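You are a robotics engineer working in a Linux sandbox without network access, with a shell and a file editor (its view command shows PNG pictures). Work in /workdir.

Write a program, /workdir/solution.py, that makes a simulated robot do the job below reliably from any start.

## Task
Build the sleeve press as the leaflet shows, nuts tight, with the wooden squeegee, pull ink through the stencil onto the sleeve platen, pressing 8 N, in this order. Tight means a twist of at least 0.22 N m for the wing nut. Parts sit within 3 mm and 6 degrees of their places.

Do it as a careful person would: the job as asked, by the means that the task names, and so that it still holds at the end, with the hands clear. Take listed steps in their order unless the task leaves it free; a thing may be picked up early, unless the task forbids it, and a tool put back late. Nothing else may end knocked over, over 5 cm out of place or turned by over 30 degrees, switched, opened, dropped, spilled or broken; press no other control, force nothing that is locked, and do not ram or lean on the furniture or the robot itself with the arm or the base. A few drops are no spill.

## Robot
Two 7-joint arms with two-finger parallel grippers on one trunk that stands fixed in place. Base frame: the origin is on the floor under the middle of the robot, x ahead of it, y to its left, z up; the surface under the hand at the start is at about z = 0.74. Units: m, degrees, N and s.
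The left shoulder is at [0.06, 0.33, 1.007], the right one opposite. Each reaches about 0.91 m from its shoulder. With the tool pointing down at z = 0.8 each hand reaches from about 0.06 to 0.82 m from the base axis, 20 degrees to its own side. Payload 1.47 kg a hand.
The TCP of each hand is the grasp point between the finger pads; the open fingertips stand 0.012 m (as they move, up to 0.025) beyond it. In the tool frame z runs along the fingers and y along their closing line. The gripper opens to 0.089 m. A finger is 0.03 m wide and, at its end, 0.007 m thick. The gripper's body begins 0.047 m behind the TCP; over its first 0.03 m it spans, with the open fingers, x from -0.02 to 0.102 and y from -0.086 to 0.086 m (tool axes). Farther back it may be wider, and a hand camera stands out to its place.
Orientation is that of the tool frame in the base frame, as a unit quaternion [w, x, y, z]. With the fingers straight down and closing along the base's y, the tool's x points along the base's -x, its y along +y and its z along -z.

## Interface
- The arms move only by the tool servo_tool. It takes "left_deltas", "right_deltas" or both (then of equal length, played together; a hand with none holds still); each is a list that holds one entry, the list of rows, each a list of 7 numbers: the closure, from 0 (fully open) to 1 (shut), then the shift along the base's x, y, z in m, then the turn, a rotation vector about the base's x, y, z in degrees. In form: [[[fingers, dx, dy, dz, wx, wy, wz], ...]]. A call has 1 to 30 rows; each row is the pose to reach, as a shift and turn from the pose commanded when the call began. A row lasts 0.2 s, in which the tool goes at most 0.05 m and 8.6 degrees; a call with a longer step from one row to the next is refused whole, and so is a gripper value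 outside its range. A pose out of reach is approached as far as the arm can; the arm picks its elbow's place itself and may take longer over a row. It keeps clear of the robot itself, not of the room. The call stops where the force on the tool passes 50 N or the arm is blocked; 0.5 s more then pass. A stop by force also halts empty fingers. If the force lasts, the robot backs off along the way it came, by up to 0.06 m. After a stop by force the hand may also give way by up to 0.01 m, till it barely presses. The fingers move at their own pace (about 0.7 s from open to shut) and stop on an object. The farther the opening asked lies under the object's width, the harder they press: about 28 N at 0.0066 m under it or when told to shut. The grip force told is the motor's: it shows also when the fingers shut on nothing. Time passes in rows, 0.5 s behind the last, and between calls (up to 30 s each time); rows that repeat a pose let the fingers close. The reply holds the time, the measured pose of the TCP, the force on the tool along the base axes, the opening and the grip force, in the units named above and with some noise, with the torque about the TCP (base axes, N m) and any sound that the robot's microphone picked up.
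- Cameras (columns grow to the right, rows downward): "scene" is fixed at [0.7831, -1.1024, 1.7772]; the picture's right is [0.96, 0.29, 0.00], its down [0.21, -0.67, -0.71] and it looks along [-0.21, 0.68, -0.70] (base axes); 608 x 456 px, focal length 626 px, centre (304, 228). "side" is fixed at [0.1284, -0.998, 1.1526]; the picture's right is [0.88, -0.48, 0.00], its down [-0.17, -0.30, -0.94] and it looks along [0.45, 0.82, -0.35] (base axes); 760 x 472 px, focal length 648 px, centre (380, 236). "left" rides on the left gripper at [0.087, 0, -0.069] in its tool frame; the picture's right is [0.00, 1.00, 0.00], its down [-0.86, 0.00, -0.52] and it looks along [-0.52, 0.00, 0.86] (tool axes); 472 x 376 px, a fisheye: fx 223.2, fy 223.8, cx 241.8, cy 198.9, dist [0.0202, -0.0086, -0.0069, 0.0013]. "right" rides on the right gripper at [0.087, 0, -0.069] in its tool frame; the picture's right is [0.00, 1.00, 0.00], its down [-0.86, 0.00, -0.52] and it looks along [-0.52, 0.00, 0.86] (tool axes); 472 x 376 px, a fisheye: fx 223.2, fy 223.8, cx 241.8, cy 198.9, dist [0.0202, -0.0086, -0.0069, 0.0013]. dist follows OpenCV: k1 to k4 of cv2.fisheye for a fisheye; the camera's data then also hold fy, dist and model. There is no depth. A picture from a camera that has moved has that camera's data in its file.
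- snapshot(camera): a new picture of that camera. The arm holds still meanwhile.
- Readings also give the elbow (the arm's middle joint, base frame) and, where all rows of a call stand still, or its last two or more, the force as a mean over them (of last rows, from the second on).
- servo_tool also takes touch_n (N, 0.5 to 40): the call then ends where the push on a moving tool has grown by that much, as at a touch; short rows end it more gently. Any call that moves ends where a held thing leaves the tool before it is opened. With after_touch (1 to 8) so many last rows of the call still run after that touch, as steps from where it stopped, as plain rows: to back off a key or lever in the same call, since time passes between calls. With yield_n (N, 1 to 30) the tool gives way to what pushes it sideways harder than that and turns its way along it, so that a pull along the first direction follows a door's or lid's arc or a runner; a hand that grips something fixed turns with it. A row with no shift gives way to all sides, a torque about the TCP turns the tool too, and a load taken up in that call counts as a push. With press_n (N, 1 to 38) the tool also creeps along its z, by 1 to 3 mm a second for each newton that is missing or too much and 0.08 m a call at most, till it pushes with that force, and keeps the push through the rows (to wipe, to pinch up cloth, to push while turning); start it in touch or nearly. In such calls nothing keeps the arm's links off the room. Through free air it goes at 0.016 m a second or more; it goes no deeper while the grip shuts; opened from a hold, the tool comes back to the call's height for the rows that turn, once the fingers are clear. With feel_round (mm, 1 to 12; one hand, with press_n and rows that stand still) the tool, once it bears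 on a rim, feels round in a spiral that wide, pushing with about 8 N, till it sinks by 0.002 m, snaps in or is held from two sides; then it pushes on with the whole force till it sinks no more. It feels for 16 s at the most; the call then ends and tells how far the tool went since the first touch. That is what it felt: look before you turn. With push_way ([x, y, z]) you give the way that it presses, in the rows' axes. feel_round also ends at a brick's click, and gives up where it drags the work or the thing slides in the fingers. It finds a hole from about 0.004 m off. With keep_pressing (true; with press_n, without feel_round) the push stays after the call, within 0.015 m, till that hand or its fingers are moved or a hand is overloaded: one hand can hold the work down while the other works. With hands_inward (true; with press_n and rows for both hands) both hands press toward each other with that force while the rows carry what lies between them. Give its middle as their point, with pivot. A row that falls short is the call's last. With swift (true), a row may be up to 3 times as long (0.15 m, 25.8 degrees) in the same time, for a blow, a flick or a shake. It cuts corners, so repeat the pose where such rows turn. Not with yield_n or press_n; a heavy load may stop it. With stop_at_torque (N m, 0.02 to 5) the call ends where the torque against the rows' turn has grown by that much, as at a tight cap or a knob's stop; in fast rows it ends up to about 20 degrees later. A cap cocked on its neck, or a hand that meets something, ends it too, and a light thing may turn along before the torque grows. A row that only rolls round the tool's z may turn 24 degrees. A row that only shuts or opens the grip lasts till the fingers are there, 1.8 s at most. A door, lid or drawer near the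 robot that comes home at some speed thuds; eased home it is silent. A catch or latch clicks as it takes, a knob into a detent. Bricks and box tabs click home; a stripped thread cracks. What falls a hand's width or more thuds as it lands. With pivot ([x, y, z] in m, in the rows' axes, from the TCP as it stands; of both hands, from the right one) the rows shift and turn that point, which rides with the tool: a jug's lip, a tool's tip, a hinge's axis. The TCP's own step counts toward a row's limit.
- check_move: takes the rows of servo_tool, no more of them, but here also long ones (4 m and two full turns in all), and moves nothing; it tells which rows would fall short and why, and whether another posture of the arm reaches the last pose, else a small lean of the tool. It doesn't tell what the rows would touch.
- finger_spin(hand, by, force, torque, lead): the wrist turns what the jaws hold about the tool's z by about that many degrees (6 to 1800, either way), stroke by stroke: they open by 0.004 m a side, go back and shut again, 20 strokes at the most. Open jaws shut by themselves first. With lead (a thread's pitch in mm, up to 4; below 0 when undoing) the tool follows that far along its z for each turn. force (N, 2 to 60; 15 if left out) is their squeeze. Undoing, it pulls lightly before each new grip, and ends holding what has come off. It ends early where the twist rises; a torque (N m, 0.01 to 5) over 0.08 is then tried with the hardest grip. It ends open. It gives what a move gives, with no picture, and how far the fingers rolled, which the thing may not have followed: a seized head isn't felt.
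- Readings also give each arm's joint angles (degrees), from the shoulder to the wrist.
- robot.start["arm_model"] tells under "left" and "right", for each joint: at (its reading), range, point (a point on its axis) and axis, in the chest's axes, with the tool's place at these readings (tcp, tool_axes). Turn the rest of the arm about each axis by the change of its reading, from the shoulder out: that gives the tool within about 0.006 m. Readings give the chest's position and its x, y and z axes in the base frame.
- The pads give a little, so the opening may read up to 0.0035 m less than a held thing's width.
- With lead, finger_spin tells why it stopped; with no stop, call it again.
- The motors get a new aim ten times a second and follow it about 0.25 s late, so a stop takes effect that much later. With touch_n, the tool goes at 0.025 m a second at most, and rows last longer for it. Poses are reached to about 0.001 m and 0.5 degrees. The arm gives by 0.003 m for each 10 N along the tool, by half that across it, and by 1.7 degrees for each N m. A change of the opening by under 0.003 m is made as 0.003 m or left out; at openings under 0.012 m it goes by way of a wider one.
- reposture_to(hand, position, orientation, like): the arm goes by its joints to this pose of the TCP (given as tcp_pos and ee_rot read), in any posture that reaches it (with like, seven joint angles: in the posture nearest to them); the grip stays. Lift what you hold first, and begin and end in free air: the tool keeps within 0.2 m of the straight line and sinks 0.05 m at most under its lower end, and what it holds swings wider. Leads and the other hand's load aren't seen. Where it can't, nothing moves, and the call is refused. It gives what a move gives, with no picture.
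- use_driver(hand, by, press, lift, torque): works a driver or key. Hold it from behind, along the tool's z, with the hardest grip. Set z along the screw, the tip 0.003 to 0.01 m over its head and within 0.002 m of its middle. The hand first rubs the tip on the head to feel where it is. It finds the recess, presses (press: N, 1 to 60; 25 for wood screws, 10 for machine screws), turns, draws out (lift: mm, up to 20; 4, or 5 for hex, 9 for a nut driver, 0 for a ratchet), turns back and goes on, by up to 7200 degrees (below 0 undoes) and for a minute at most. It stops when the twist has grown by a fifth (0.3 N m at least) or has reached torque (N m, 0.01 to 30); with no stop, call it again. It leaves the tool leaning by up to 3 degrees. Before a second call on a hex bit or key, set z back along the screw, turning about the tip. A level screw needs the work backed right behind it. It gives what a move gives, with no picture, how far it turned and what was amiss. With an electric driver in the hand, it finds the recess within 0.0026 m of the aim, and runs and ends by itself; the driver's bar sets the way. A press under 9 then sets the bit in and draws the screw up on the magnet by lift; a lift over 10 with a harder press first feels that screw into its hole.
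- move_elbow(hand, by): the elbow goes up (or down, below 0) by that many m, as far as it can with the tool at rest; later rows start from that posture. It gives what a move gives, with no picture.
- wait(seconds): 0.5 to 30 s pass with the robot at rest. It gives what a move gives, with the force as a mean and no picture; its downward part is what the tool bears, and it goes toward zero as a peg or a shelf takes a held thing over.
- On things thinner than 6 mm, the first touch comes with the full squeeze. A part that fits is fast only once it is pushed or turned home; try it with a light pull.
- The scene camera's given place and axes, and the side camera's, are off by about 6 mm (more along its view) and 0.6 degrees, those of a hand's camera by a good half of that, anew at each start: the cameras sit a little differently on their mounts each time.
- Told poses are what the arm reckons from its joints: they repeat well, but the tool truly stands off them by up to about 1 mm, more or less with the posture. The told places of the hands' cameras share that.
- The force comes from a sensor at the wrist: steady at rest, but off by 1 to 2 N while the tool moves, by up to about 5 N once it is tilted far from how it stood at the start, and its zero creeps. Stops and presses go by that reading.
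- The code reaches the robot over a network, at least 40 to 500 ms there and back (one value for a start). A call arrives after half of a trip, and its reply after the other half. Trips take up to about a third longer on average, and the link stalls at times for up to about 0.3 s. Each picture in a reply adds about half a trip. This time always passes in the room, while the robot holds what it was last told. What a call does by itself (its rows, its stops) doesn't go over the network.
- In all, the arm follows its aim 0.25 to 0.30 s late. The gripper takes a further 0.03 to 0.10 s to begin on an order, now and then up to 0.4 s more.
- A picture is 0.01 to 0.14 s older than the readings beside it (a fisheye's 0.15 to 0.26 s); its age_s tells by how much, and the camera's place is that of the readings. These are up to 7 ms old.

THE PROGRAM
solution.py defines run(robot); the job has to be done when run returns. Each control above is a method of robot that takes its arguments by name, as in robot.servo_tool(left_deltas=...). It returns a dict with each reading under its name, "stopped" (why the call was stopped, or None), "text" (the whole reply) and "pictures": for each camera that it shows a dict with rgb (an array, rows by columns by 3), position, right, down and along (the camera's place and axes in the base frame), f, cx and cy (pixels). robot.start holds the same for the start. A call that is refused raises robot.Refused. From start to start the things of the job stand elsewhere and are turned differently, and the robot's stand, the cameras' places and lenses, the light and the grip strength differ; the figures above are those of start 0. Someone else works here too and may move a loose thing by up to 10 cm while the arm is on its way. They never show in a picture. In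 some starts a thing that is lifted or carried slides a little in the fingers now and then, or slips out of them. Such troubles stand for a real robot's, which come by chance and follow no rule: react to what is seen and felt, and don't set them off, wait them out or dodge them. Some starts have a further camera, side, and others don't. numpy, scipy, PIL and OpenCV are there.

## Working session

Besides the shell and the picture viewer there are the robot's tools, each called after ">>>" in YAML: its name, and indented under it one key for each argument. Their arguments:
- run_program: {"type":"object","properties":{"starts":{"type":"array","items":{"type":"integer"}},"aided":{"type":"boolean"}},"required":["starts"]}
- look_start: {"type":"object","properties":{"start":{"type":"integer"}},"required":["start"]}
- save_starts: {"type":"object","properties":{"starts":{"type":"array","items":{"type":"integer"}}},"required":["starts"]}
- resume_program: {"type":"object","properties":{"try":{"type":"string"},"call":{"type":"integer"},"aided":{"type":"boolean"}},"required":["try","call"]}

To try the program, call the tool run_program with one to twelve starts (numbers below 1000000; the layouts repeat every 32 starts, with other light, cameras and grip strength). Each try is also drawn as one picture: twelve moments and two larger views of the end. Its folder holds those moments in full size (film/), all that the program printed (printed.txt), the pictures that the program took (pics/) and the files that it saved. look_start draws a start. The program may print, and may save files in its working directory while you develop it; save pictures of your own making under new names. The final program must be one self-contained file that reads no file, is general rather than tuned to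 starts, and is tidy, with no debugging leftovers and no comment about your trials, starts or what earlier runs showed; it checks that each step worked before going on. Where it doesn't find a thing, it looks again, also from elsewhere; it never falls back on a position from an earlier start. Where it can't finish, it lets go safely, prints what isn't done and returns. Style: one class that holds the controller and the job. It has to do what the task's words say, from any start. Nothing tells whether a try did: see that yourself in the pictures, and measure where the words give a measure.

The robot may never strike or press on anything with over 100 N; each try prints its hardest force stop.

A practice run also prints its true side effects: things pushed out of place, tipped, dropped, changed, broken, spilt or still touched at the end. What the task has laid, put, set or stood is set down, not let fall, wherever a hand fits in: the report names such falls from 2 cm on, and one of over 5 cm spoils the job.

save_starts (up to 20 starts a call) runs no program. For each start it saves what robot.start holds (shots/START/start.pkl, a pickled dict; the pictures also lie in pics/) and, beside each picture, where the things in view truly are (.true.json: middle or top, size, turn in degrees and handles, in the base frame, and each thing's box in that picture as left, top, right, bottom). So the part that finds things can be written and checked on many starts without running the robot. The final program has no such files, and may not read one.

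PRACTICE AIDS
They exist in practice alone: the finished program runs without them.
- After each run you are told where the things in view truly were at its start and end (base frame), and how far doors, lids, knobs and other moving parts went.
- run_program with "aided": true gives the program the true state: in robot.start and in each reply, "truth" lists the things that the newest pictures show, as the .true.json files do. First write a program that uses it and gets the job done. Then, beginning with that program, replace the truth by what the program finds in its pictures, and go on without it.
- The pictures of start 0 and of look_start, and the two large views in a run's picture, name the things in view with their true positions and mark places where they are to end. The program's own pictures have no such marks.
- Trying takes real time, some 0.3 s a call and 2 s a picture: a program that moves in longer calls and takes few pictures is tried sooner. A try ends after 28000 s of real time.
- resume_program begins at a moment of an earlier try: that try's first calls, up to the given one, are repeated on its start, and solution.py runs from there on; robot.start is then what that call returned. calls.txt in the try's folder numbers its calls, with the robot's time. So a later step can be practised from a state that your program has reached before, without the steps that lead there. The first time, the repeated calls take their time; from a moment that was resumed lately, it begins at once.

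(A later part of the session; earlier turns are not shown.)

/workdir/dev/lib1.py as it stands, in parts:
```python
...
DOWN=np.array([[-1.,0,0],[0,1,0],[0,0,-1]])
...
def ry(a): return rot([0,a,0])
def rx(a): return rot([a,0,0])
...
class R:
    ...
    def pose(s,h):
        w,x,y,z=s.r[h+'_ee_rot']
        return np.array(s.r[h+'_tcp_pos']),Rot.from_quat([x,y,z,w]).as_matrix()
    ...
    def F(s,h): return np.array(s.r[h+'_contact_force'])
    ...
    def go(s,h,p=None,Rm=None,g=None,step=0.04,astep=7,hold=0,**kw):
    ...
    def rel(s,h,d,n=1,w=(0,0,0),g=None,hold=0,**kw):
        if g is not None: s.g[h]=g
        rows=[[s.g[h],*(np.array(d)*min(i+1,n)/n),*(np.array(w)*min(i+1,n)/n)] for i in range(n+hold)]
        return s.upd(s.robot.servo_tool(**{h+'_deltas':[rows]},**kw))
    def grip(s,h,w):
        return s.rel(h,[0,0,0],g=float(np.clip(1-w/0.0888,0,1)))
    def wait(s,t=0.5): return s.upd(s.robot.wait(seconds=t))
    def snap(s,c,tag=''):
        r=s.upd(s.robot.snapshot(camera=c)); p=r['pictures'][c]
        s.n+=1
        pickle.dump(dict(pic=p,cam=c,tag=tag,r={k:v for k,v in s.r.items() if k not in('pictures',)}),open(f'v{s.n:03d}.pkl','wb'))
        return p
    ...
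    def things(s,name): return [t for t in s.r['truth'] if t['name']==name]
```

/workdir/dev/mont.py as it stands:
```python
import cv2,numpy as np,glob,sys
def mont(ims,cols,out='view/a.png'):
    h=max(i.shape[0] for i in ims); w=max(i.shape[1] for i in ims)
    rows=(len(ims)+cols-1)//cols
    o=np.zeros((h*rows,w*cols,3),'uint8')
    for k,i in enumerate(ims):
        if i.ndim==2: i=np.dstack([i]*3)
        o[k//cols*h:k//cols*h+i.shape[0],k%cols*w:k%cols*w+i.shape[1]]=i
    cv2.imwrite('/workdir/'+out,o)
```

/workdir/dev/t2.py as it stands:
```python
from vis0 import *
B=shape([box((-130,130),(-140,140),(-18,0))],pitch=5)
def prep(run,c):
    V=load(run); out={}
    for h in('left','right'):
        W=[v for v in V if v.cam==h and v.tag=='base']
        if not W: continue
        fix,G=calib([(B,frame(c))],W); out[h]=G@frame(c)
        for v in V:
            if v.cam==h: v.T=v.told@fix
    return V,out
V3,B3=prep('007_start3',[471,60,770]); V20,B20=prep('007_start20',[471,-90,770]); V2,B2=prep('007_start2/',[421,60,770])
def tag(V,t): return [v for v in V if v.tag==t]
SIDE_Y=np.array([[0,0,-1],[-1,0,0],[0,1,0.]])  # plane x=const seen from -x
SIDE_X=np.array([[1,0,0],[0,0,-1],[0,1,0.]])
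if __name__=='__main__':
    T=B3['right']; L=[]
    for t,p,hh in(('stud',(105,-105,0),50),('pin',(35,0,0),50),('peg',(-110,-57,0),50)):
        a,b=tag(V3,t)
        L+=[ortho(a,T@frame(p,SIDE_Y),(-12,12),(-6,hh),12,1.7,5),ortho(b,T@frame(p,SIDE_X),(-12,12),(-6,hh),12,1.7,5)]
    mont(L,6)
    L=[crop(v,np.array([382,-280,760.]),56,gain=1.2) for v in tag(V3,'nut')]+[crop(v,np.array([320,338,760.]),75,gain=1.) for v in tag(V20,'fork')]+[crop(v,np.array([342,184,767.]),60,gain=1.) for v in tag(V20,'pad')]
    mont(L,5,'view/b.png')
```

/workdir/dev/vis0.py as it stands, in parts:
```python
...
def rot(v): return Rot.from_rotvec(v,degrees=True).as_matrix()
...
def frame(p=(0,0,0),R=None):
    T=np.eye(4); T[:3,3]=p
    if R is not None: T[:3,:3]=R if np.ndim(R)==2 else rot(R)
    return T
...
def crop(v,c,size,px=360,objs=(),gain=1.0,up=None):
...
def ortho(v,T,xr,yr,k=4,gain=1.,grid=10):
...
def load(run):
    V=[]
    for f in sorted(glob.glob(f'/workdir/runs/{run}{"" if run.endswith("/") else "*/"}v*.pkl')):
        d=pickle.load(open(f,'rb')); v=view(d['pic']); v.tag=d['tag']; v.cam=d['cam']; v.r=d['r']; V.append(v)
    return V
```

View /workdir/view/a.png

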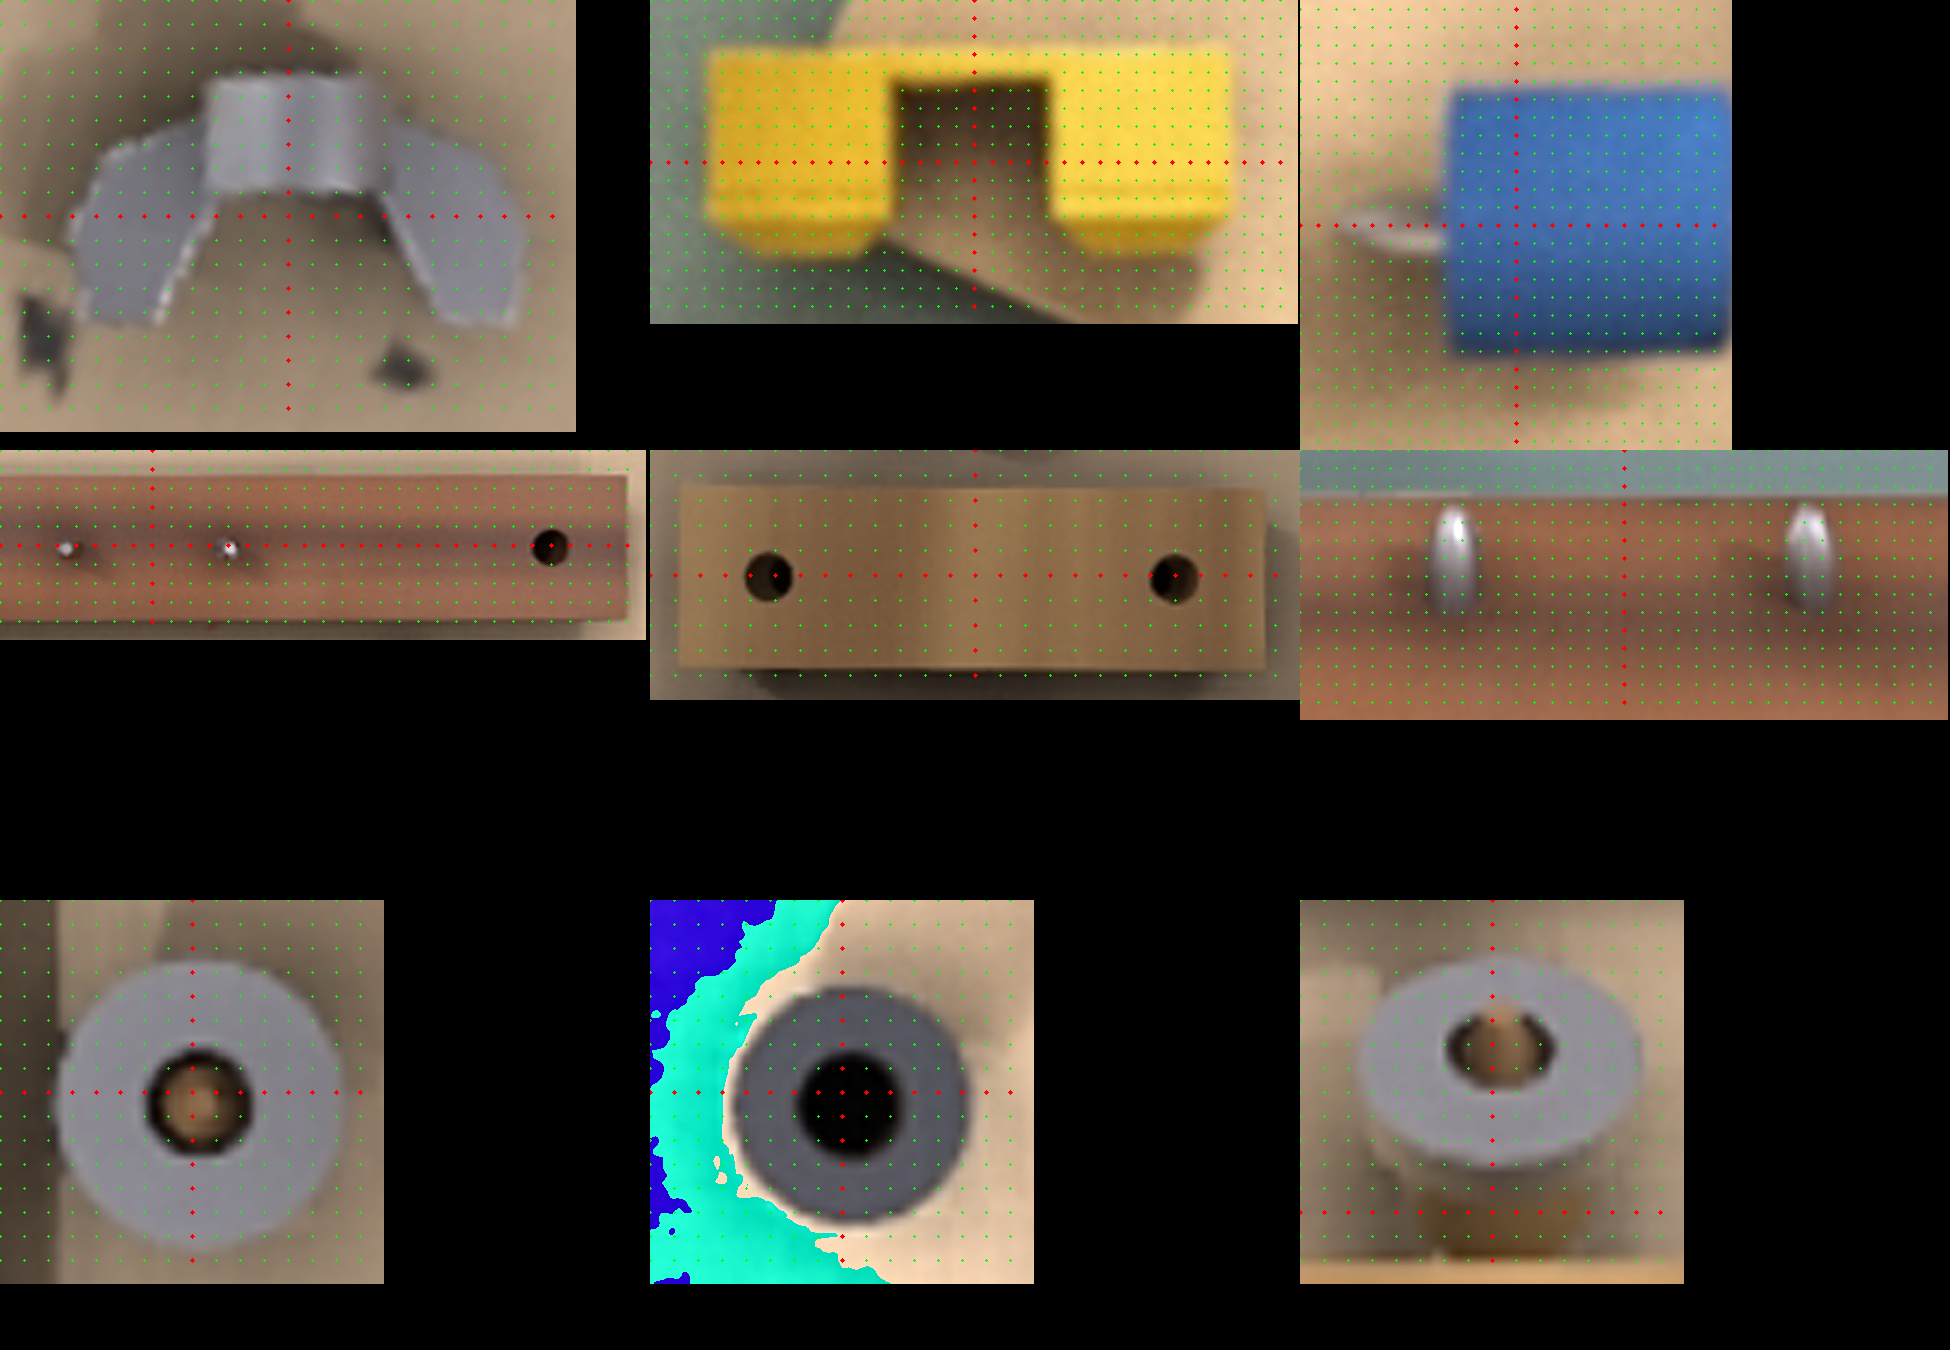

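View /workdir/view/b.png

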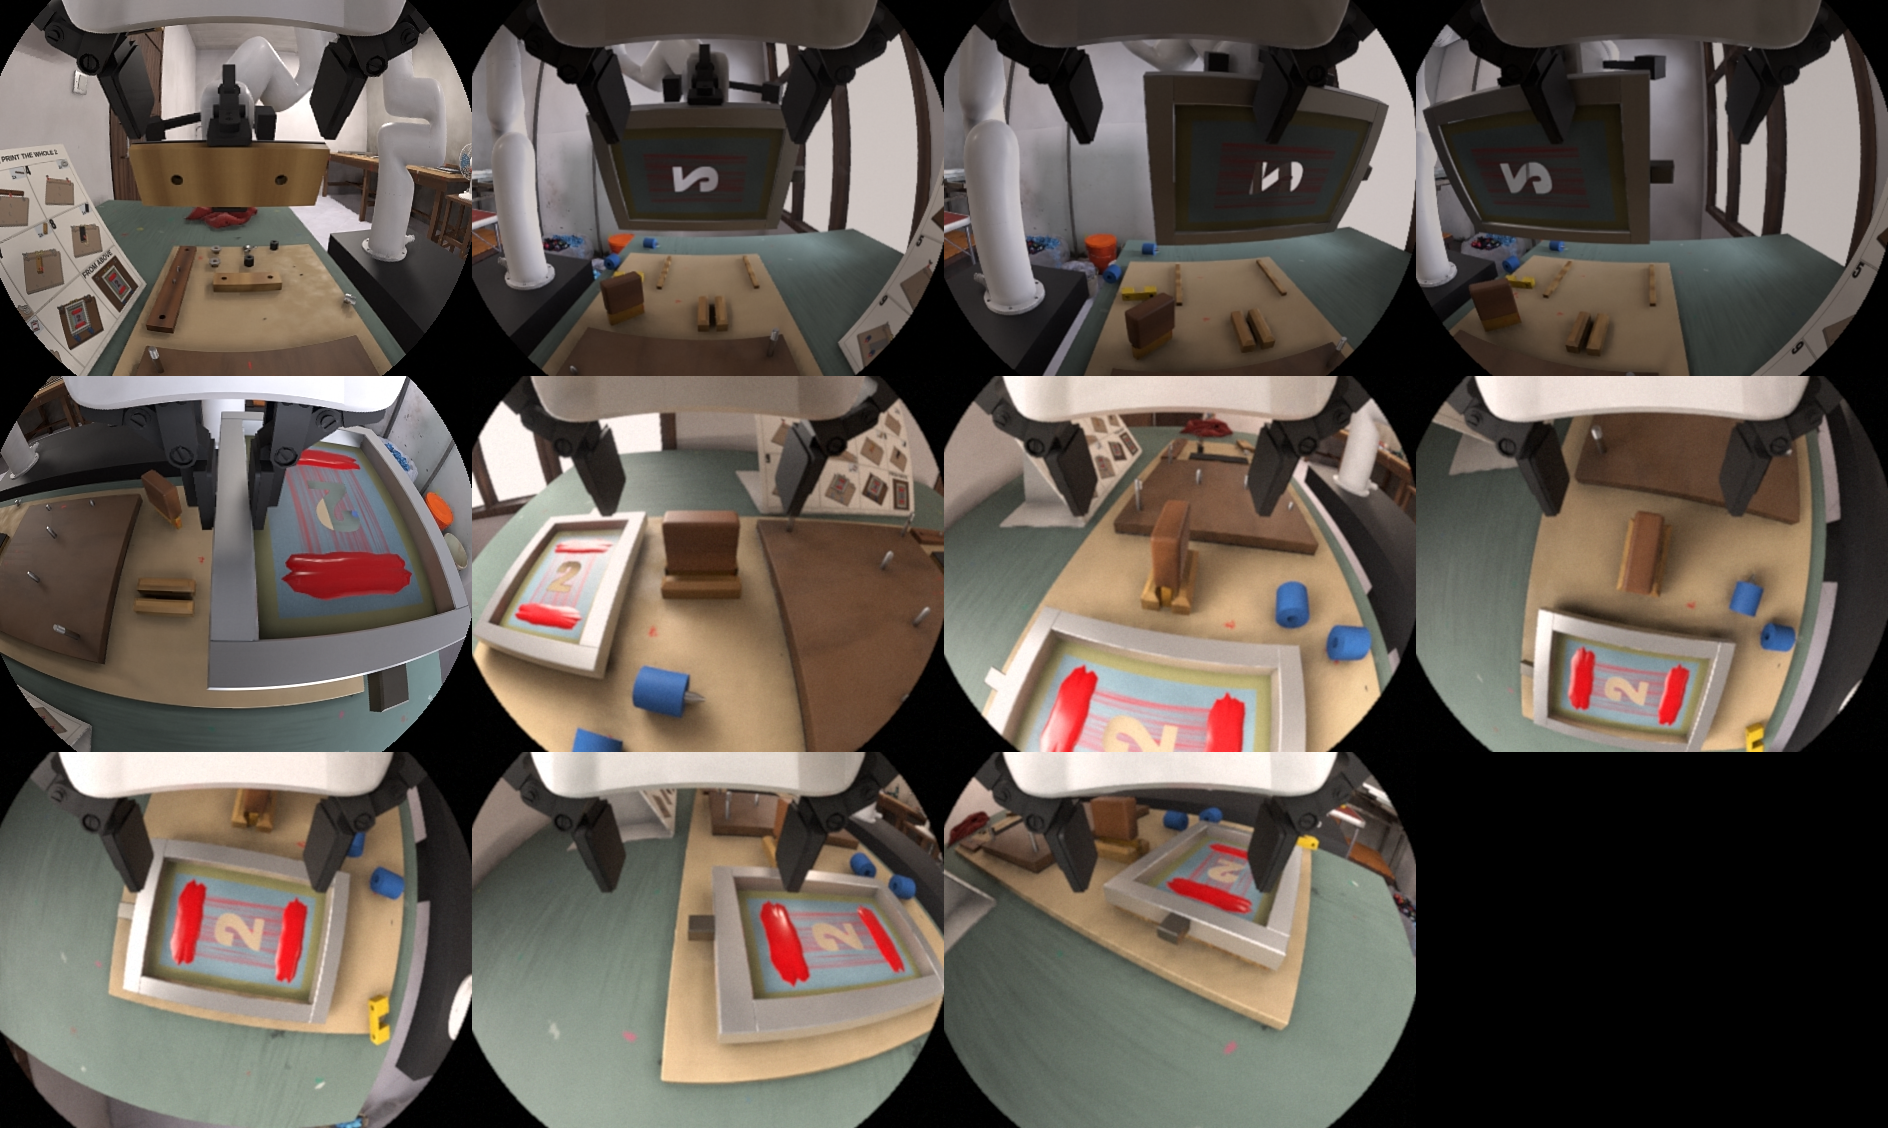

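```bash
cd /workdir/dev; cat > t4.py <<'E'
from t2 import *
rz=lambda a: rot([0,0,a])
sc=tag(V20,'screen'); sq=tag(V20,'sq'); B=B20['left']
L=[ortho(sc[0],B@frame([35,355,8]),(-110,125),(-85,85),2.7,.9,10),ortho(sc[0],B@frame([35,355,-10]),(-110,125),(-85,85),2.7,.9,10)]
L+=[ortho(sc[1],B@frame([35,363,-10],SIDE_X@rot([0,180,0])),(-130,-80),(-10,26),12,1,2)]
L+=[ortho(sq[0],B@frame([29,210,-18],SIDE_Y),(-45,45),(-5,85),5,1.2,5),ortho(sq[1],B@frame([40,240,-18],SIDE_X@rot([0,180,0])),(-45,45),(-5,85),5,1.2,5)]
v=tag(V2,'platen_under')[0]
r=v.r; w,x,y,z=r['right_ee_rot']; H=frame(np.array(r['right_tcp_pos'])*1e3,Rot.from_quat([x,y,z,w]).as_matrix())
L+=[ortho(v,H@frame([0,0,24]),(-80,80),(-35,35),4,1.3,5)]
v=tag(V2,'screen_under')[0]
L+=[ortho(v,B2['right']@frame([0,0,-10]),(-90,160),(150,450),1.5,1.7,20)]
v=tag(V2,'hold')[1]
L+=[ortho(tag(V20,'fork')[2],frame([320,338,759],rz(-66))@frame([0,12,0],SIDE_X@rot([0,180,0])),(-36,36),(-14,14),9,1.,2)]
L+=[crop(tag(V2,'screen_under')[0],np.array([331,253,789.]),110,440,gain=2.5)]
mont(L,3)
E
python3 t4.py >/dev/null
```

```text
(no output)
```

View /workdir/view/a.png

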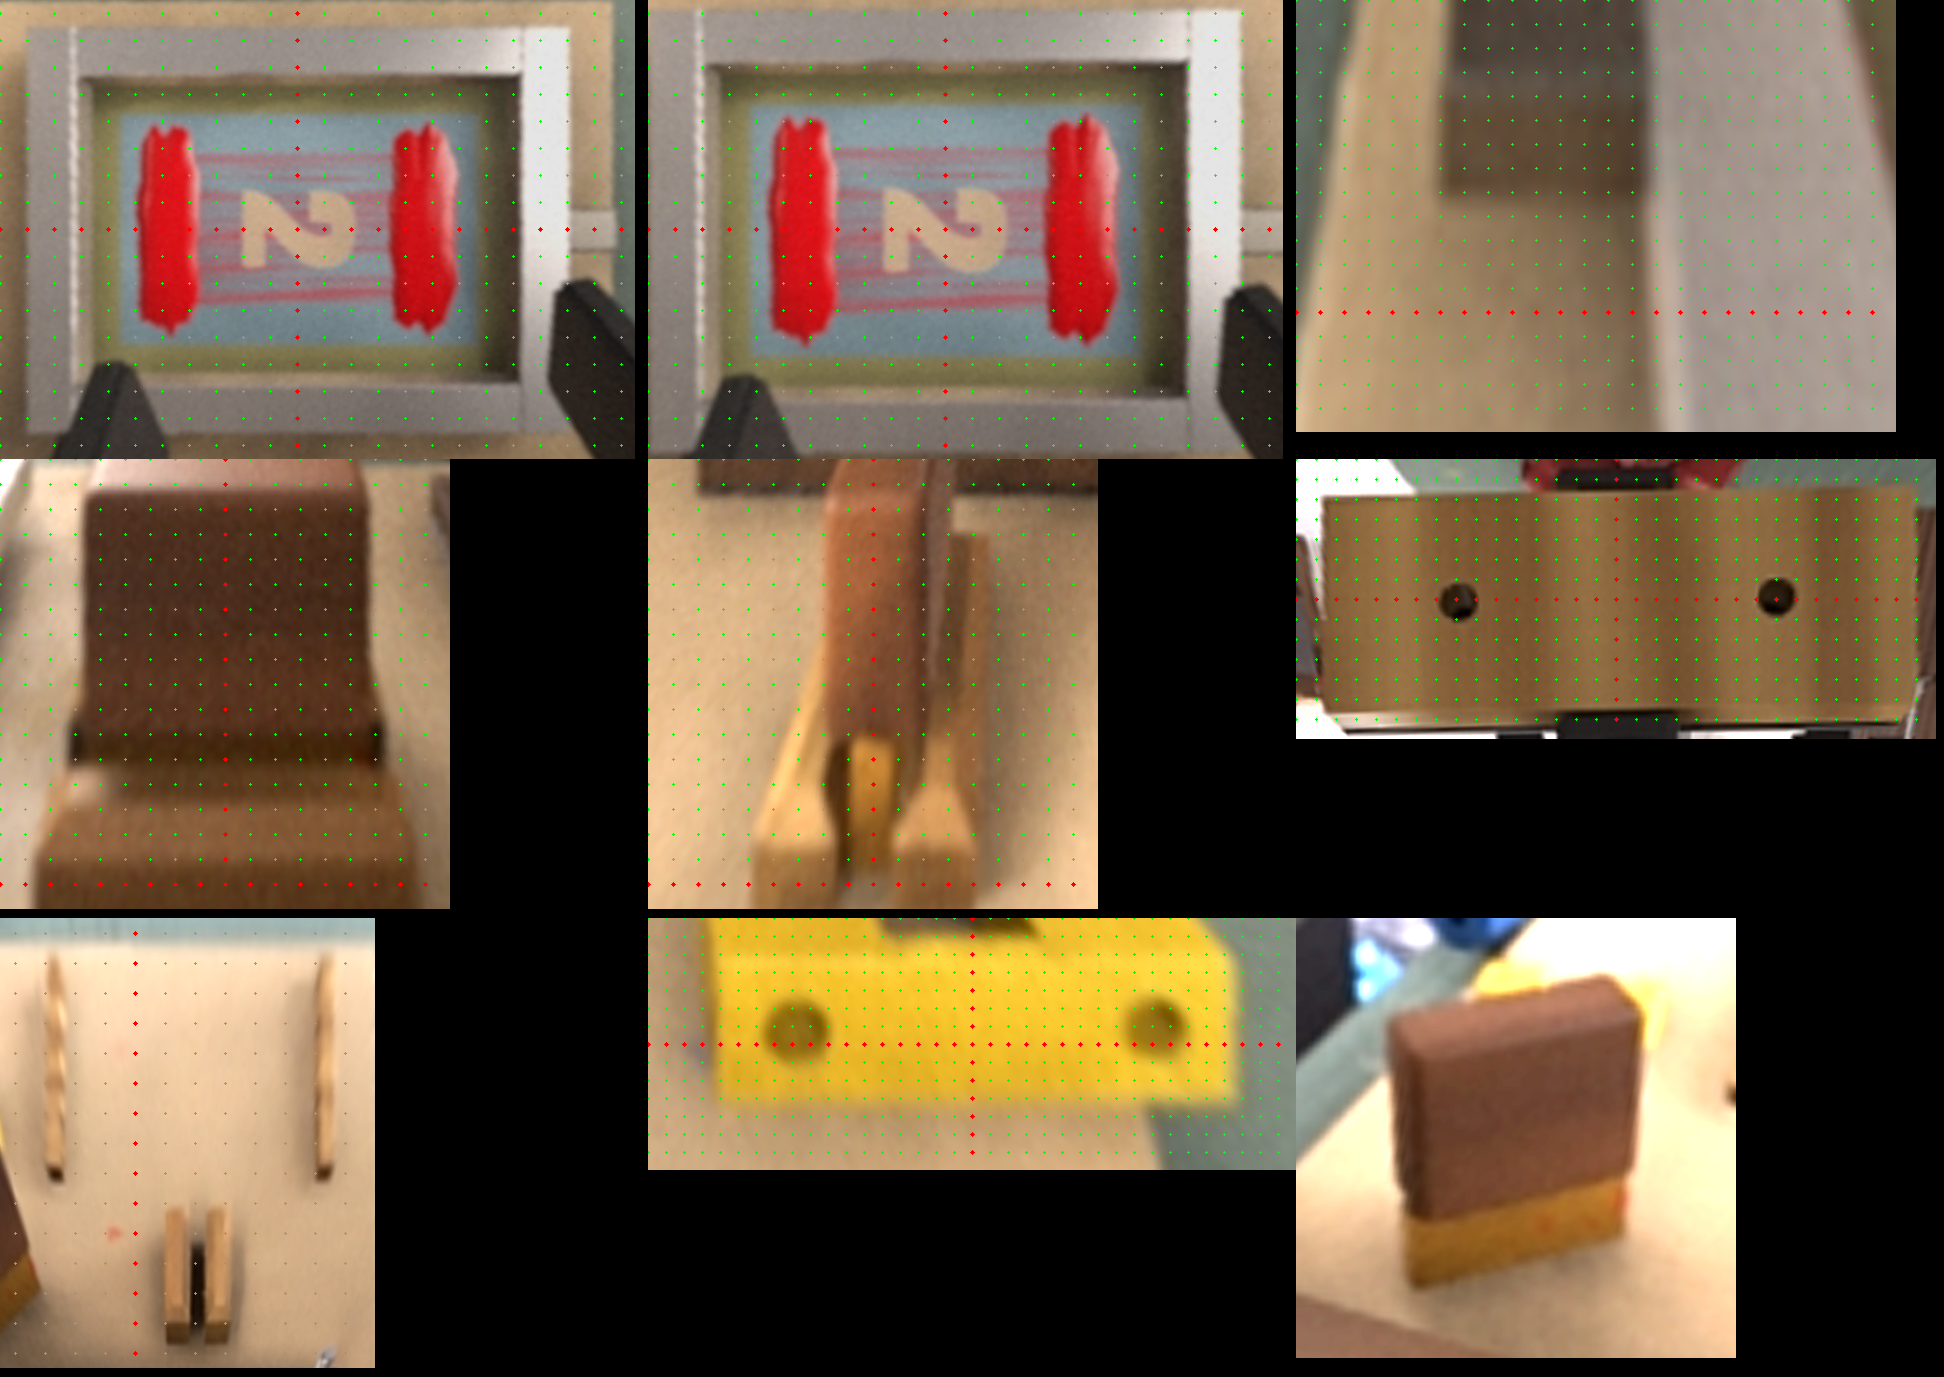

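```bash
cd /workdir
cat > dev/e5.py <<'E'
def tip(w): return (25.5-51.1+np.sqrt(51.1**2-(w*500-10)**2))/1e3
def up(s,h,z=0.90):
    p,_=s.pose(h); s.go(h,[p[0],p[1],max(z,p[2])])
def short(r): return r['stopped'],[l for l in r['text'].split('\n') if not l.startswith(('left_','right_','chest','time','left j','right j'))]
def st(s,h,name,tag=''):
    print(tag,'t',s.r['time'],'tcp',np.round(s.pose(h)[0]*1e3,1),'F',s.F(h),'M',s.r[h+'_moment'],'w',s.r[h+'_width'],[(t['centre'],t['yaw'],t['tilt']) for t in s.things(name)])
def pick(s,h,p,Rm,w,z=0.88):
    p=np.array(p); up(s,h,z); s.go(h,[p[0],p[1],z],Rm,g=1-min(0.0888,w+0.016)/0.0888); s.go(h,p+[0,0,0.03]); s.go(h,p,step=0.01,hold=1); s.go(h,p); s.grip(h,0); s.rel(h,[0,0,0.02],n=4); up(s,h,z)
def down(s,h,p,Rm,name,over=0.002,start=0.035,z=0.89,f=5):
    p=np.array(p); s.go(h,[p[0],p[1],z],Rm); s.go(h,p+[0,0,start],hold=1); s.go(h,p+[0,0,start],hold=1); s.snap(h,'pre_'+name)
    r=s.rel(h,[0,0,-start-over],n=int(start/0.003),touch_n=f); print(name,r['stopped'] and 'touch','left',np.round((s.pose(h)[0]-p)*1e3,1),s.F(h))
    if s.pose(h)[0][2]-p[2]>0.002:
        r=s.rel(h,[0,0,0],n=5,press_n=10,feel_round=3,push_way=[0,0,-1]); print('feel',short(r),np.round((s.pose(h)[0]-p)*1e3,1))
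        if s.pose(h)[0][2]-p[2]>0.002:
            r=s.rel(h,[0,0,p[2]-s.pose(h)[0][2]-over],n=10,touch_n=f); print(name,r['stopped'] and 'touch','left',np.round((s.pose(h)[0]-p)*1e3,1),s.F(h))
def release(s,h,name):
    s.grip(h,min(0.0888,s.r[h+'_width']+0.014)); s.rel(h,[0,0,0.04],n=4); s.snap(h,'post_'+name); st(s,h,name,'released')
def run(robot):
    s=R(robot); h='right'
    b=np.array([0.4714,-0.09,0.77]); V=rz(-90)@DOWN
    s.go('left',[0.35,0.45,1.05],rz(90)@DOWN)
    for c,y in(([0.524,-0.381],-0.105),([0.316,-0.41],0.105)):
        z=0.006+tip(0.02)
        pick(s,h,[*c,0.752+z],rz(-170)@DOWN,0.02); down(s,h,b+[0.105,y,z],rz(-170)@DOWN,'rail spacer',start=0.052); release(s,h,'rail spacer')
    z=0.002+tip(0.038)
    pick(s,h,[0.596,-0.395,0.752+z],V,0.038); down(s,h,b+[0.105,0,0.018+z],V,'register rail'); release(s,h,'register rail')
    for c,y in(([0.531,-0.455],-0.105),([0.531,-0.511],0.105)):
        z=0.0003+tip(0.024)
        pick(s,h,[*c,0.7605+z],V,0.024); down(s,h,b+[0.105,y,0.030+z],V,'rail washer',start=0.022); release(s,h,'rail washer')
    for c,yaw,spot in(([0.387,-0.396,0.76],-91,[-0.06,-0.1]),([0.313,-0.533,0.76],158,[0.02,-0.09])):
        P=rz(yaw)@rx(90); a=P[:,2]; az=np.degrees(np.arctan2(a[1],a[0]))
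        lean=20
        Rm=rz(az+180)@ry(-lean)@DOWN      # hand leans toward the nut's top, camera low
        c=np.array(c); bottom=c-0.010*a
        # pad point: on wing tips
        low=tip(0.038)*np.cos(np.radians(lean))+0.015*np.sin(np.radians(lean))
        g=bottom+0.0135*a+np.array([0,0,0.0]); p=g-Rm[:,2]*0.0195+Rm[:,0]*(-0.003); p[2]=0.7535+low
        pick(s,h,p,Rm,0.038); s.snap(h,'nut_held'); st(s,h,'wing nut','held')
        Rg=P.T@Rm; pg=P.T@(p-bottom); print(pg,Rg[:,2])
        z=Rg[:,2]; want=rz(np.degrees(np.arctan2(1,0.5)-np.arctan2(z[1],z[0])))
        goal=b+[*spot,0]
        up(s,h,0.92)
        down(s,h,goal+want@pg,want@Rg,'wing nut',start=0.02,z=0.92,f=2,over=0.003); st(s,h,'wing nut','down'); s.snap('side')
        release(s,h,'wing nut'); up(s,h,0.92)
E
cat dev/lib1.py dev/e5.py > solution.py
```

```text
(no output)
```

>>> run_program:
  starts: [20]
  aided: true

```text
start 20: the program ran to its end; ended at 232 s after 136 calls; force stops 0; side effects: none; picture: runs/008_start20/film.png
truly, at the start (base frame, m): rail spacer middle [0.524, -0.381, 0.761], turned 165.0 degrees; rail washer middle [0.531, -0.455, 0.762], turned -90.0 degrees; rail spacer middle [0.316, -0.41, 0.761], turned -78.0 degrees; rail washer middle [0.531, -0.511, 0.762], turned -90.0 degrees; register rail middle [0.596, -0.395, 0.762], turned -90.0 degrees; platen riser middle [0.385, -0.492, 0.761], turned 7.0 degrees; sleeve platen middle [0.471, -0.298, 0.758], turned -90.0 degrees; sleeve screen middle [0.515, 0.265, 0.769], turned -90.0 degrees; wing nut middle [0.387, -0.396, 0.76], turned -91.0 degrees; screen pad middle [0.342, 0.184, 0.767], turned -4.0 degrees; wing nut middle [0.313, -0.533, 0.76], turned 158.0 degrees; screen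 pad middle [0.399, 0.138, 0.767], turned 80.0 degrees; register fork middle [0.32, 0.338, 0.76], turned -66.0 degrees; wooden squeegee middle [0.511, 0.12, 0.789], turned -90.0 degrees; press base middle [0.471, -0.09, 0.783], turned -90.0 degrees; press board middle [0.471, -0.09, 0.755], turned -90.0 degrees
truly, at the end (base frame, m): rail spacer middle [0.575, -0.195, 0.779], turned 166.0 degrees; rail washer middle [0.574, -0.195, 0.801], turned -91.0 degrees; rail spacer middle [0.575, 0.016, 0.779], turned -79.0 degrees; rail washer middle [0.553, -0.271, 0.76], turned -72.0 degrees; register rail middle [0.575, -0.09, 0.798], turned -90.0 degrees; platen riser middle [0.39, -0.49, 0.761], turned 6.0 degrees; sleeve platen middle [0.471, -0.298, 0.758], turned -90.0 degrees; sleeve screen middle [0.515, 0.265, 0.769], turned -90.0 degrees; wing nut middle [0.4, -0.199, 0.776], turned 80.0 degrees; screen pad middle [0.342, 0.181, 0.767], turned -94.0 degrees; wing nut middle [0.481, -0.182, 0.778], turned 97.0 degrees; screen pad middle [0.398, 0.138, 0.767], turned 171.0 degrees; register fork middle [0.32, 0.338, 0.76], turned -66.0 degrees; wooden squeegee middle [0.511, 0.12, 0.789], turned -90.0 degrees; press base middle [0.471, -0.09, 0.783], turned -90.0 degrees; press board middle [0.471, -0.09, 0.755], turned -90.0 degrees
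he first touch: [-0.0028, -0.001, -0.0014]', 'stopped in row 5 (right hand): it sank and bears again, or is held from two sides; the commanded pose is now the measured one']) [-3.1 -0.5 11.6]
rail washer touch left [-3.  -0.7 11.1] [ 0.6  0.1 -0.2]
released t 105.8 tcp [ 573.8 -195.3  877.4] F [-0.3 -0.2  0.4] M [0.02, -0.05, 0.0] w 0.0378 [([0.575, -0.196, 0.801], -91.0, 0), ([0.531, -0.511, 0.762], -90.0, 0)]
STOP stopped in row 9 (right hand): the held thing left the tool; the commanded pose is now the measured one
rail washer touch left [ 1.   0.2 12.8] [-0.3 -0.6  1.3]
feel (None, ['the right tool went since the first touch: [-0.0044, 0.0036, 0.0]']) [-3.7  3.6 12.6]
rail washer touch left [-4.   3.6 12.7] [-0.6 -0.3  1.2]
released t 143.4 tcp [572.7  18.8 878.4] F [ 0.1 -0.3 -0.4] M [0.04, 0.01, 0.0] w 0.014 [([0.575, -0.195, 0.801], -91.0, 0), ([0.553, -0.271, 0.76], -72.0, 40)]
held t 155.7 tcp [ 379.2 -394.2  879.9] F [ 0.  -0.3  0. ] M [0.03, 0.01, 0.01] w 0.0137 [([0.387, -0.4, 0.855], -39.0, 77), ([0.311, -0.532, 0.759], 158.0, 90)]
[3.88973022e-17 2.18418308e-02 1.73503149e-02] [ 3.28487205e-17 -9.39692621e-01 -3.42020143e-01]
wing nut touch left [ 0.5 -0.8  5.4] [ 0.8 -0.4  1.6]
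feel (None, ['the right tool went since the first touch: [0.0012, -0.0037, -0.0001]']) [ 1.4 -4.4  5.2]
wing nut touch left [ 1.1 -5.1  5.4] [ 0.2 -0.2  1. ]
down t 186.6 tcp [ 402.7 -214.6  792.8] F [ 0.2 -0.2  1. ] M [-0.06, 0.08, 0.06] w 0.0137 [([0.409, -0.19, 0.785], 120.0, 59), ([0.311, -0.532, 0.759], 158.0, 90)]
released t 189.0 tcp [ 401.8 -215.6  832.1] F [ 0.6 -0.1 -0.2] M [0.01, 0.06, 0.09] w 0.0273 [([0.4, -0.199, 0.776], 80.0, 119), ([0.311, -0.532, 0.759], 158.0, 90)]
held t 201.2 tcp [ 315.9 -525.8  880.2] F [ 0.2 -0.2 -0.2] M [0.02, 0.01, -0.02] w 0.0175 [([0.4, -0.199, 0.776], 80.0, 119), ([0.31, -0.531, 0.858], -161.0, 95)]
[3.81479785e-17 2.18418308e-02 1.73503149e-02] [ 3.99287885e-17 -9.39692621e-01 -3.42020143e-01]
wing nut touch left [-0.2 -0.1  5.5] [ 0.5 -0.4  0.4]
feel (None, ['the right tool went since the first touch: [0.0013, -0.0034, -0.0002]']) [ 1.1 -3.7  4.9]
wing nut touch left [ 0.6 -4.6  5.1] [ 0.7 -0.4  0.6]
down t 228.1 tcp [ 482.2 -204.1  792.5] F [ 0.7 -0.4  0.6] M [-0.03, 0.06, 0.09] w 0.0137 [([0.4, -0.199, 0.776], 80.0, 119), ([0.489, -0.178, 0.783], 100.0, 50)]
released t 230.5 tcp [ 481.5 -205.3  832.5] F [ 0.6 -0.5 -0.1] M [0.01, 0.06, 0.11] w 0.0281 [([0.4, -0.199, 0.776], 80.0, 119), ([0.481, -0.182, 0.778], 97.0, 90)]
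```

```bash
cd /workdir; cut -c1-420 runs/008_start20/printed.txt
```

```text
rail spacer touch left [-0.2 -0.4 43.5] [-0.3  0.5 -0.1]
feel ('stopped in row 5 (right hand): it sank and bears again, or is held from two sides; the commanded pose is now the measured one', ['the right tool went since the first touch: [-0.0009, -0.0005, -0.0435]', 'stopped in row 5 (right hand): it sank and bears again, or is held from two sides; the commanded pose is now the measured one']) [-1.3 -0.9 -0.1]
released t 29.2 tcp [ 574.9 -195.7  841.6] F [ 0.2  0.1 -0.1] M [-0.02, 0.04, 0.0] w 0.0328 [([0.575, -0.195, 0.779], 166.0, 0), ([0.316, -0.41, 0.761], -78.0, 0)]
rail spacer touch left [ 0.3  0.2 44.2] [-0.4 -0.6  0.5]
feel ('stopped in row 5 (right hand): it sank and bears again, or is held from two sides; the commanded pose is now the measured one', ['the right tool went since the first touch: [-0.0005, -0.0005, -0.0137]', 'stopped in row 5 (right hand): it sank and bears again, or is held from two sides; the commanded pose is now the measured one']) [-0.5  0.4 30.4]
rail spacer touch left [-0.6  0.3 30.2] [ 0.2 -0.3  0.1]
released t 53.0 tcp [576.2  15.3 871.6] F [ 0.1 -0.3 -0.3] M [0.04, 0.01, 0.01] w 0.0339 [([0.575, -0.195, 0.779], 166.0, 0), ([0.575, 0.016, 0.779], -79.0, 0)]
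register rail touch left [ 0.7  0.3 26.5] [ 0.2 -0.2 -0.1]
feel ('stopped in row 5 (right hand): it sank and bears again, or is held from two sides; the commanded pose is now the measured one', ['the right tool went since the first touch: [-0.0019, -0.0007, -0.0142]', 'stopped in row 5 (right hand): it sank and bears again, or is held from two sides; the commanded pose is now the measured one']) [-0.9 -0.5 12.1]
register rail touch left [-0.8 -0.5 12.1] [0.1 0.  0.4]
released t 78.3 tcp [575.6 -90.2 867.1] F [ 0.2  0.  -0.1] M [0.0, 0.02, 0.0] w 0.0519 [([0.575, -0.091, 0.811], -90.0, 0)]
rail washer touch left [-0.1  0.3 12.7] [-0.3 -0.2  0.5]
feel ('stopped in row 5 (right hand): it sank and bears again, or is held from two sides; the commanded pose is now the measured one', ['the right tool went since the first touch: [-0.0028, -0.001, -0.0014]', 'stopped in row 5 (right hand): it sank and bears again, or is held from two sides; the commanded pose is now the measured one']) [-3.1 -0.5 11.6]
rail washer touch left [-3.  -0.7 11.1] [ 0.6  0.1 -0.2]
released t 105.8 tcp [ 573.8 -195.3  877.4] F [-0.3 -0.2  0.4] M [0.02, -0.05, 0.0] w 0.0378 [([0.575, -0.196, 0.801], -91.0, 0), ([0.531, -0.511, 0.762], -90.0, 0)]
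STOP stopped in row 9 (right hand): the held thing left the tool; the commanded pose is now the measured one
rail washer touch left [ 1.   0.2 12.8] [-0.3 -0.6  1.3]
feel (None, ['the right tool went since the first touch: [-0.0044, 0.0036, 0.0]']) [-3.7  3.6 12.6]
rail washer touch left [-4.   3.6 12.7] [-0.6 -0.3  1.2]
released t 143.4 tcp [572.7  18.8 878.4] F [ 0.1 -0.3 -0.4] M [0.04, 0.01, 0.0] w 0.014 [([0.575, -0.195, 0.801], -91.0, 0), ([0.553, -0.271, 0.76], -72.0, 40)]
held t 155.7 tcp [ 379.2 -394.2  879.9] F [ 0.  -0.3  0. ] M [0.03, 0.01, 0.01] w 0.0137 [([0.387, -0.4, 0.855], -39.0, 77), ([0.311, -0.532, 0.759], 158.0, 90)]
[3.88973022e-17 2.18418308e-02 1.73503149e-02] [ 3.28487205e-17 -9.39692621e-01 -3.42020143e-01]
wing nut touch left [ 0.5 -0.8  5.4] [ 0.8 -0.4  1.6]
feel (None, ['the right tool went since the first touch: [0.0012, -0.0037, -0.0001]']) [ 1.4 -4.4  5.2]
wing nut touch left [ 1.1 -5.1  5.4] [ 0.2 -0.2  1. ]
down t 186.6 tcp [ 402.7 -214.6  792.8] F [ 0.2 -0.2  1. ] M [-0.06, 0.08, 0.06] w 0.0137 [([0.409, -0.19, 0.785], 120.0, 59), ([0.311, -0.532, 0.759], 158.0, 90)]
released t 189.0 tcp [ 401.8 -215.6  832.1] F [ 0.6 -0.1 -0.2] M [0.01, 0.06, 0.09] w 0.0273 [([0.4, -0.199, 0.776], 80.0, 119), ([0.311, -0.532, 0.759], 158.0, 90)]
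held t 201.2 tcp [ 315.9 -525.8  880.2] F [ 0.2 -0.2 -0.2] M [0.02, 0.01, -0.02] w 0.0175 [([0.4, -0.199, 0.776], 80.0, 119), ([0.31, -0.531, 0.858], -161.0, 95)]
[3.81479785e-17 2.18418308e-02 1.73503149e-02] [ 3.99287885e-17 -9.39692621e-01 -3.42020143e-01]
wing nut touch left [-0.2 -0.1  5.5] [ 0.5 -0.4  0.4]
feel (None, ['the right tool went since the first touch: [0.0013, -0.0034, -0.0002]']) [ 1.1 -3.7  4.9]
wing nut touch left [ 0.6 -4.6  5.1] [ 0.7 -0.4  0.6]
down t 228.1 tcp [ 482.2 -204.1  792.5] F [ 0.7 -0.4  0.6] M [-0.03, 0.06, 0.09] w 0.0137 [([0.4, -0.199, 0.776], 80.0, 119), ([0.489, -0.178, 0.783], 100.0, 50)]
released t 230.5 tcp [ 481.5 -205.3  832.5] F [ 0.6 -0.5 -0.1] M [0.01, 0.06, 0.11] w 0.0281 [([0.4, -0.199, 0.776], 80.0, 119), ([0.481, -0.182, 0.778], 97.0, 90)]
```

```bash
cd /workdir/dev; python3 -c "
from vis0 import *
V=load('008')
print([(i,v.tag) for i,v in enumerate(V)])
c=lambda v: cv2.resize(v.rgb[150:330,142:342,::-1],None,fx=2.3,fy=2.3,interpolation=cv2.INTER_CUBIC)
mont([c(V[i]) for i in (0,4,6,7,10,11,14,15)],4)
"
```

```text
[(0, 'pre_rail spacer'), (1, 'post_rail spacer'), (2, 'pre_rail spacer'), (3, 'post_rail spacer'), (4, 'pre_register rail'), (5, 'post_register rail'), (6, 'pre_rail washer'), (7, 'post_rail washer'), (8, 'pre_rail washer'), (9, 'post_rail washer'), (10, 'nut_held'), (11, 'pre_wing nut'), (12, ''), (13, 'post_wing nut'), (14, 'nut_held'), (15, 'pre_wing nut'), (16, ''), (17, 'post_wing nut')]
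```

View /workdir/view/a.png

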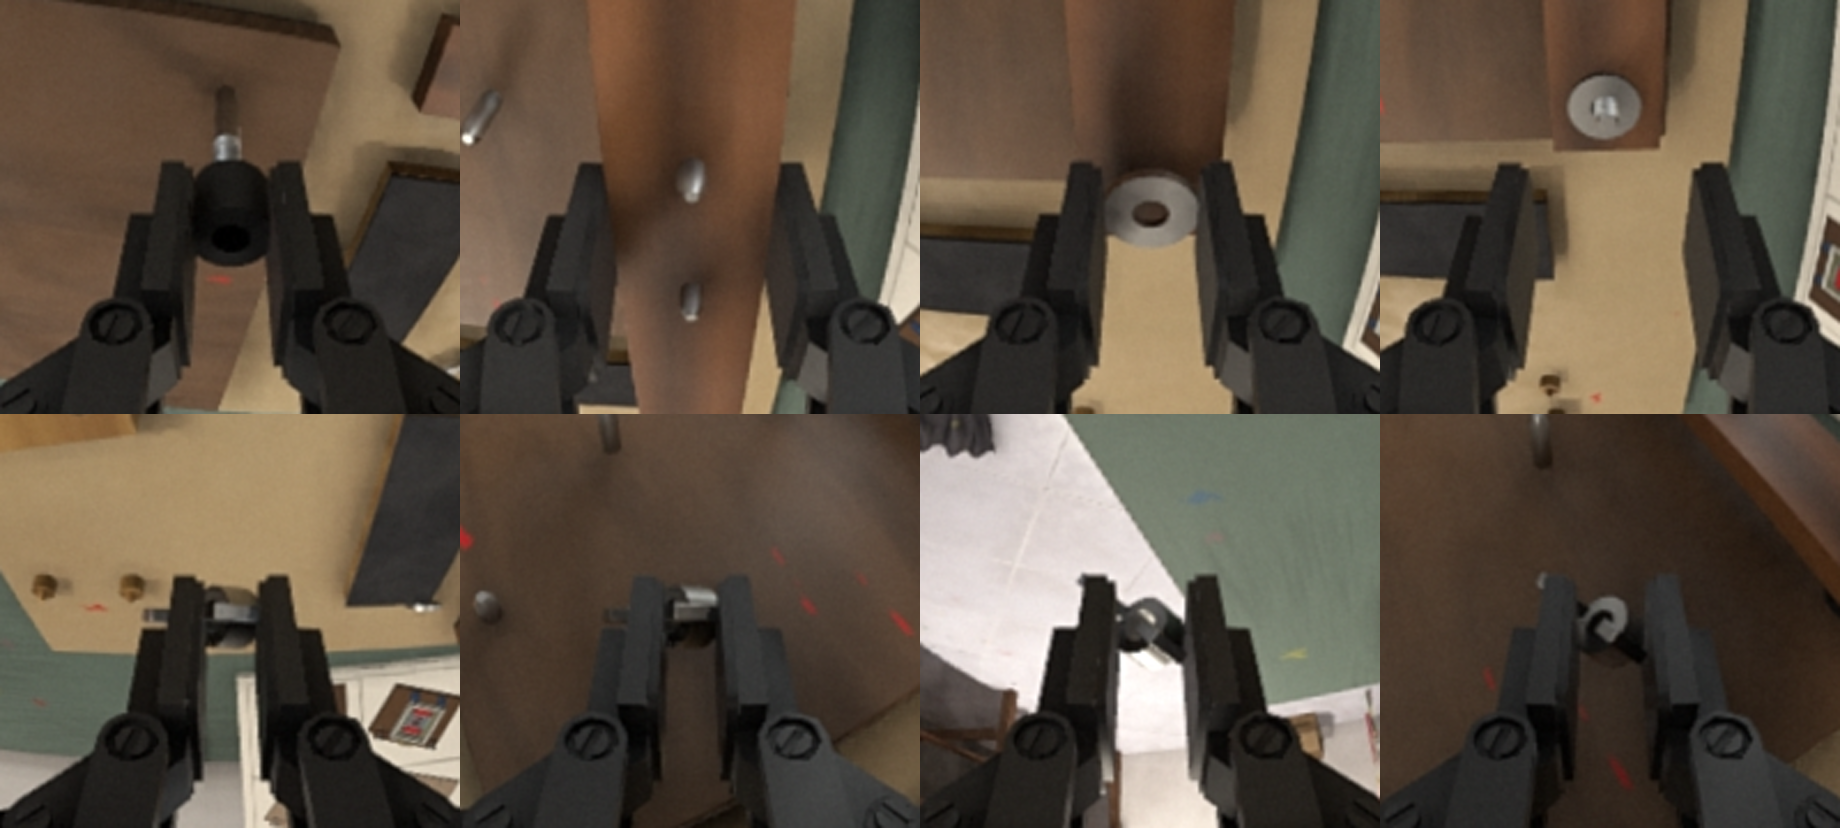

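```bash
cd /workdir; sed -n '1,/^def run/p' dev/e5.py | head -n -1 > dev/lib2.py; cat > dev/e6.py <<'E'
def run(robot):
    s=R(robot); h='right'
    s.go('left',[0.35,0.45,1.05],rz(90)@DOWN)
    key=round(robot.start['left_tcp_pos'][0],4)
    cfg={0.3865:[(0,0,0.036),(0,0,0.0)],0.4252:[(20,0.008,0.036),(20,0.008,0.0)],0.4332:[(-45,-0.008,0.036),(-45,-0.008,0.0)],0.411:[(0,0.0,0.033),(20,0.006,0.033)]}[key]
    N=[t for t in robot.start['truth'] if t['name']=='wing nut']
    for t,(lean,xo,ask) in zip(N,cfg):
        def me():
            u=min(s.things('wing nut'),key=lambda u:np.linalg.norm(np.array(u['centre'])-t['centre'])); return u
        def log(tag): u=me(); print(tag,s.r['time'],'w',s.r[h+'_width'],s.r[h+'_grip_force'],u['centre'],u['yaw'],u['tilt'],s.F(h))
        c=np.array(t['centre']); P=rz(t['yaw'])@rx(90); a=P[:,2]; az=np.degrees(np.arctan2(a[1],a[0]))
        Rm=rz(az+180)@ry(-lean)@DOWN if lean>=0 else rz(az)@ry(-lean)@DOWN
        up(s,h,0.9); s.go(h,[c[0],c[1],0.9],Rm,g=1-0.05/0.0888); s.snap(h); c=np.array(me()['centre'])
        g=c+0.004*a
        L=np.radians(abs(lean))
        depth=(0.008-0.001-(0.015-abs(xo))*np.sin(L))/np.cos(L)
        p=g-Rm[:,2]*(tip(0.038)-depth)-Rm[:,0]*xo
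        print('---',lean,xo,ask,'depth',depth,p)
        s.go(h,p+[0,0,0.03]); s.go(h,p,step=0.01,hold=1); s.go(h,p); s.snap(h,'open'); log('open')
        s.grip(h,0.042); log('42')
        s.grip(h,ask); log('shut'); s.snap(h,'shut'); s.wait(1); log('wait')
        s.rel(h,[0,0,0.03],n=4); log('lift'); s.wait(5); log('wait'); s.snap(h,'lift'); s.wait(10); log('wait')
        s.rel(h,[0,0,-0.029],n=4); s.grip(h,0.05); up(s,h)
E
cat dev/lib1.py dev/lib2.py dev/e6.py > solution.py
```

```text
(no output)
```

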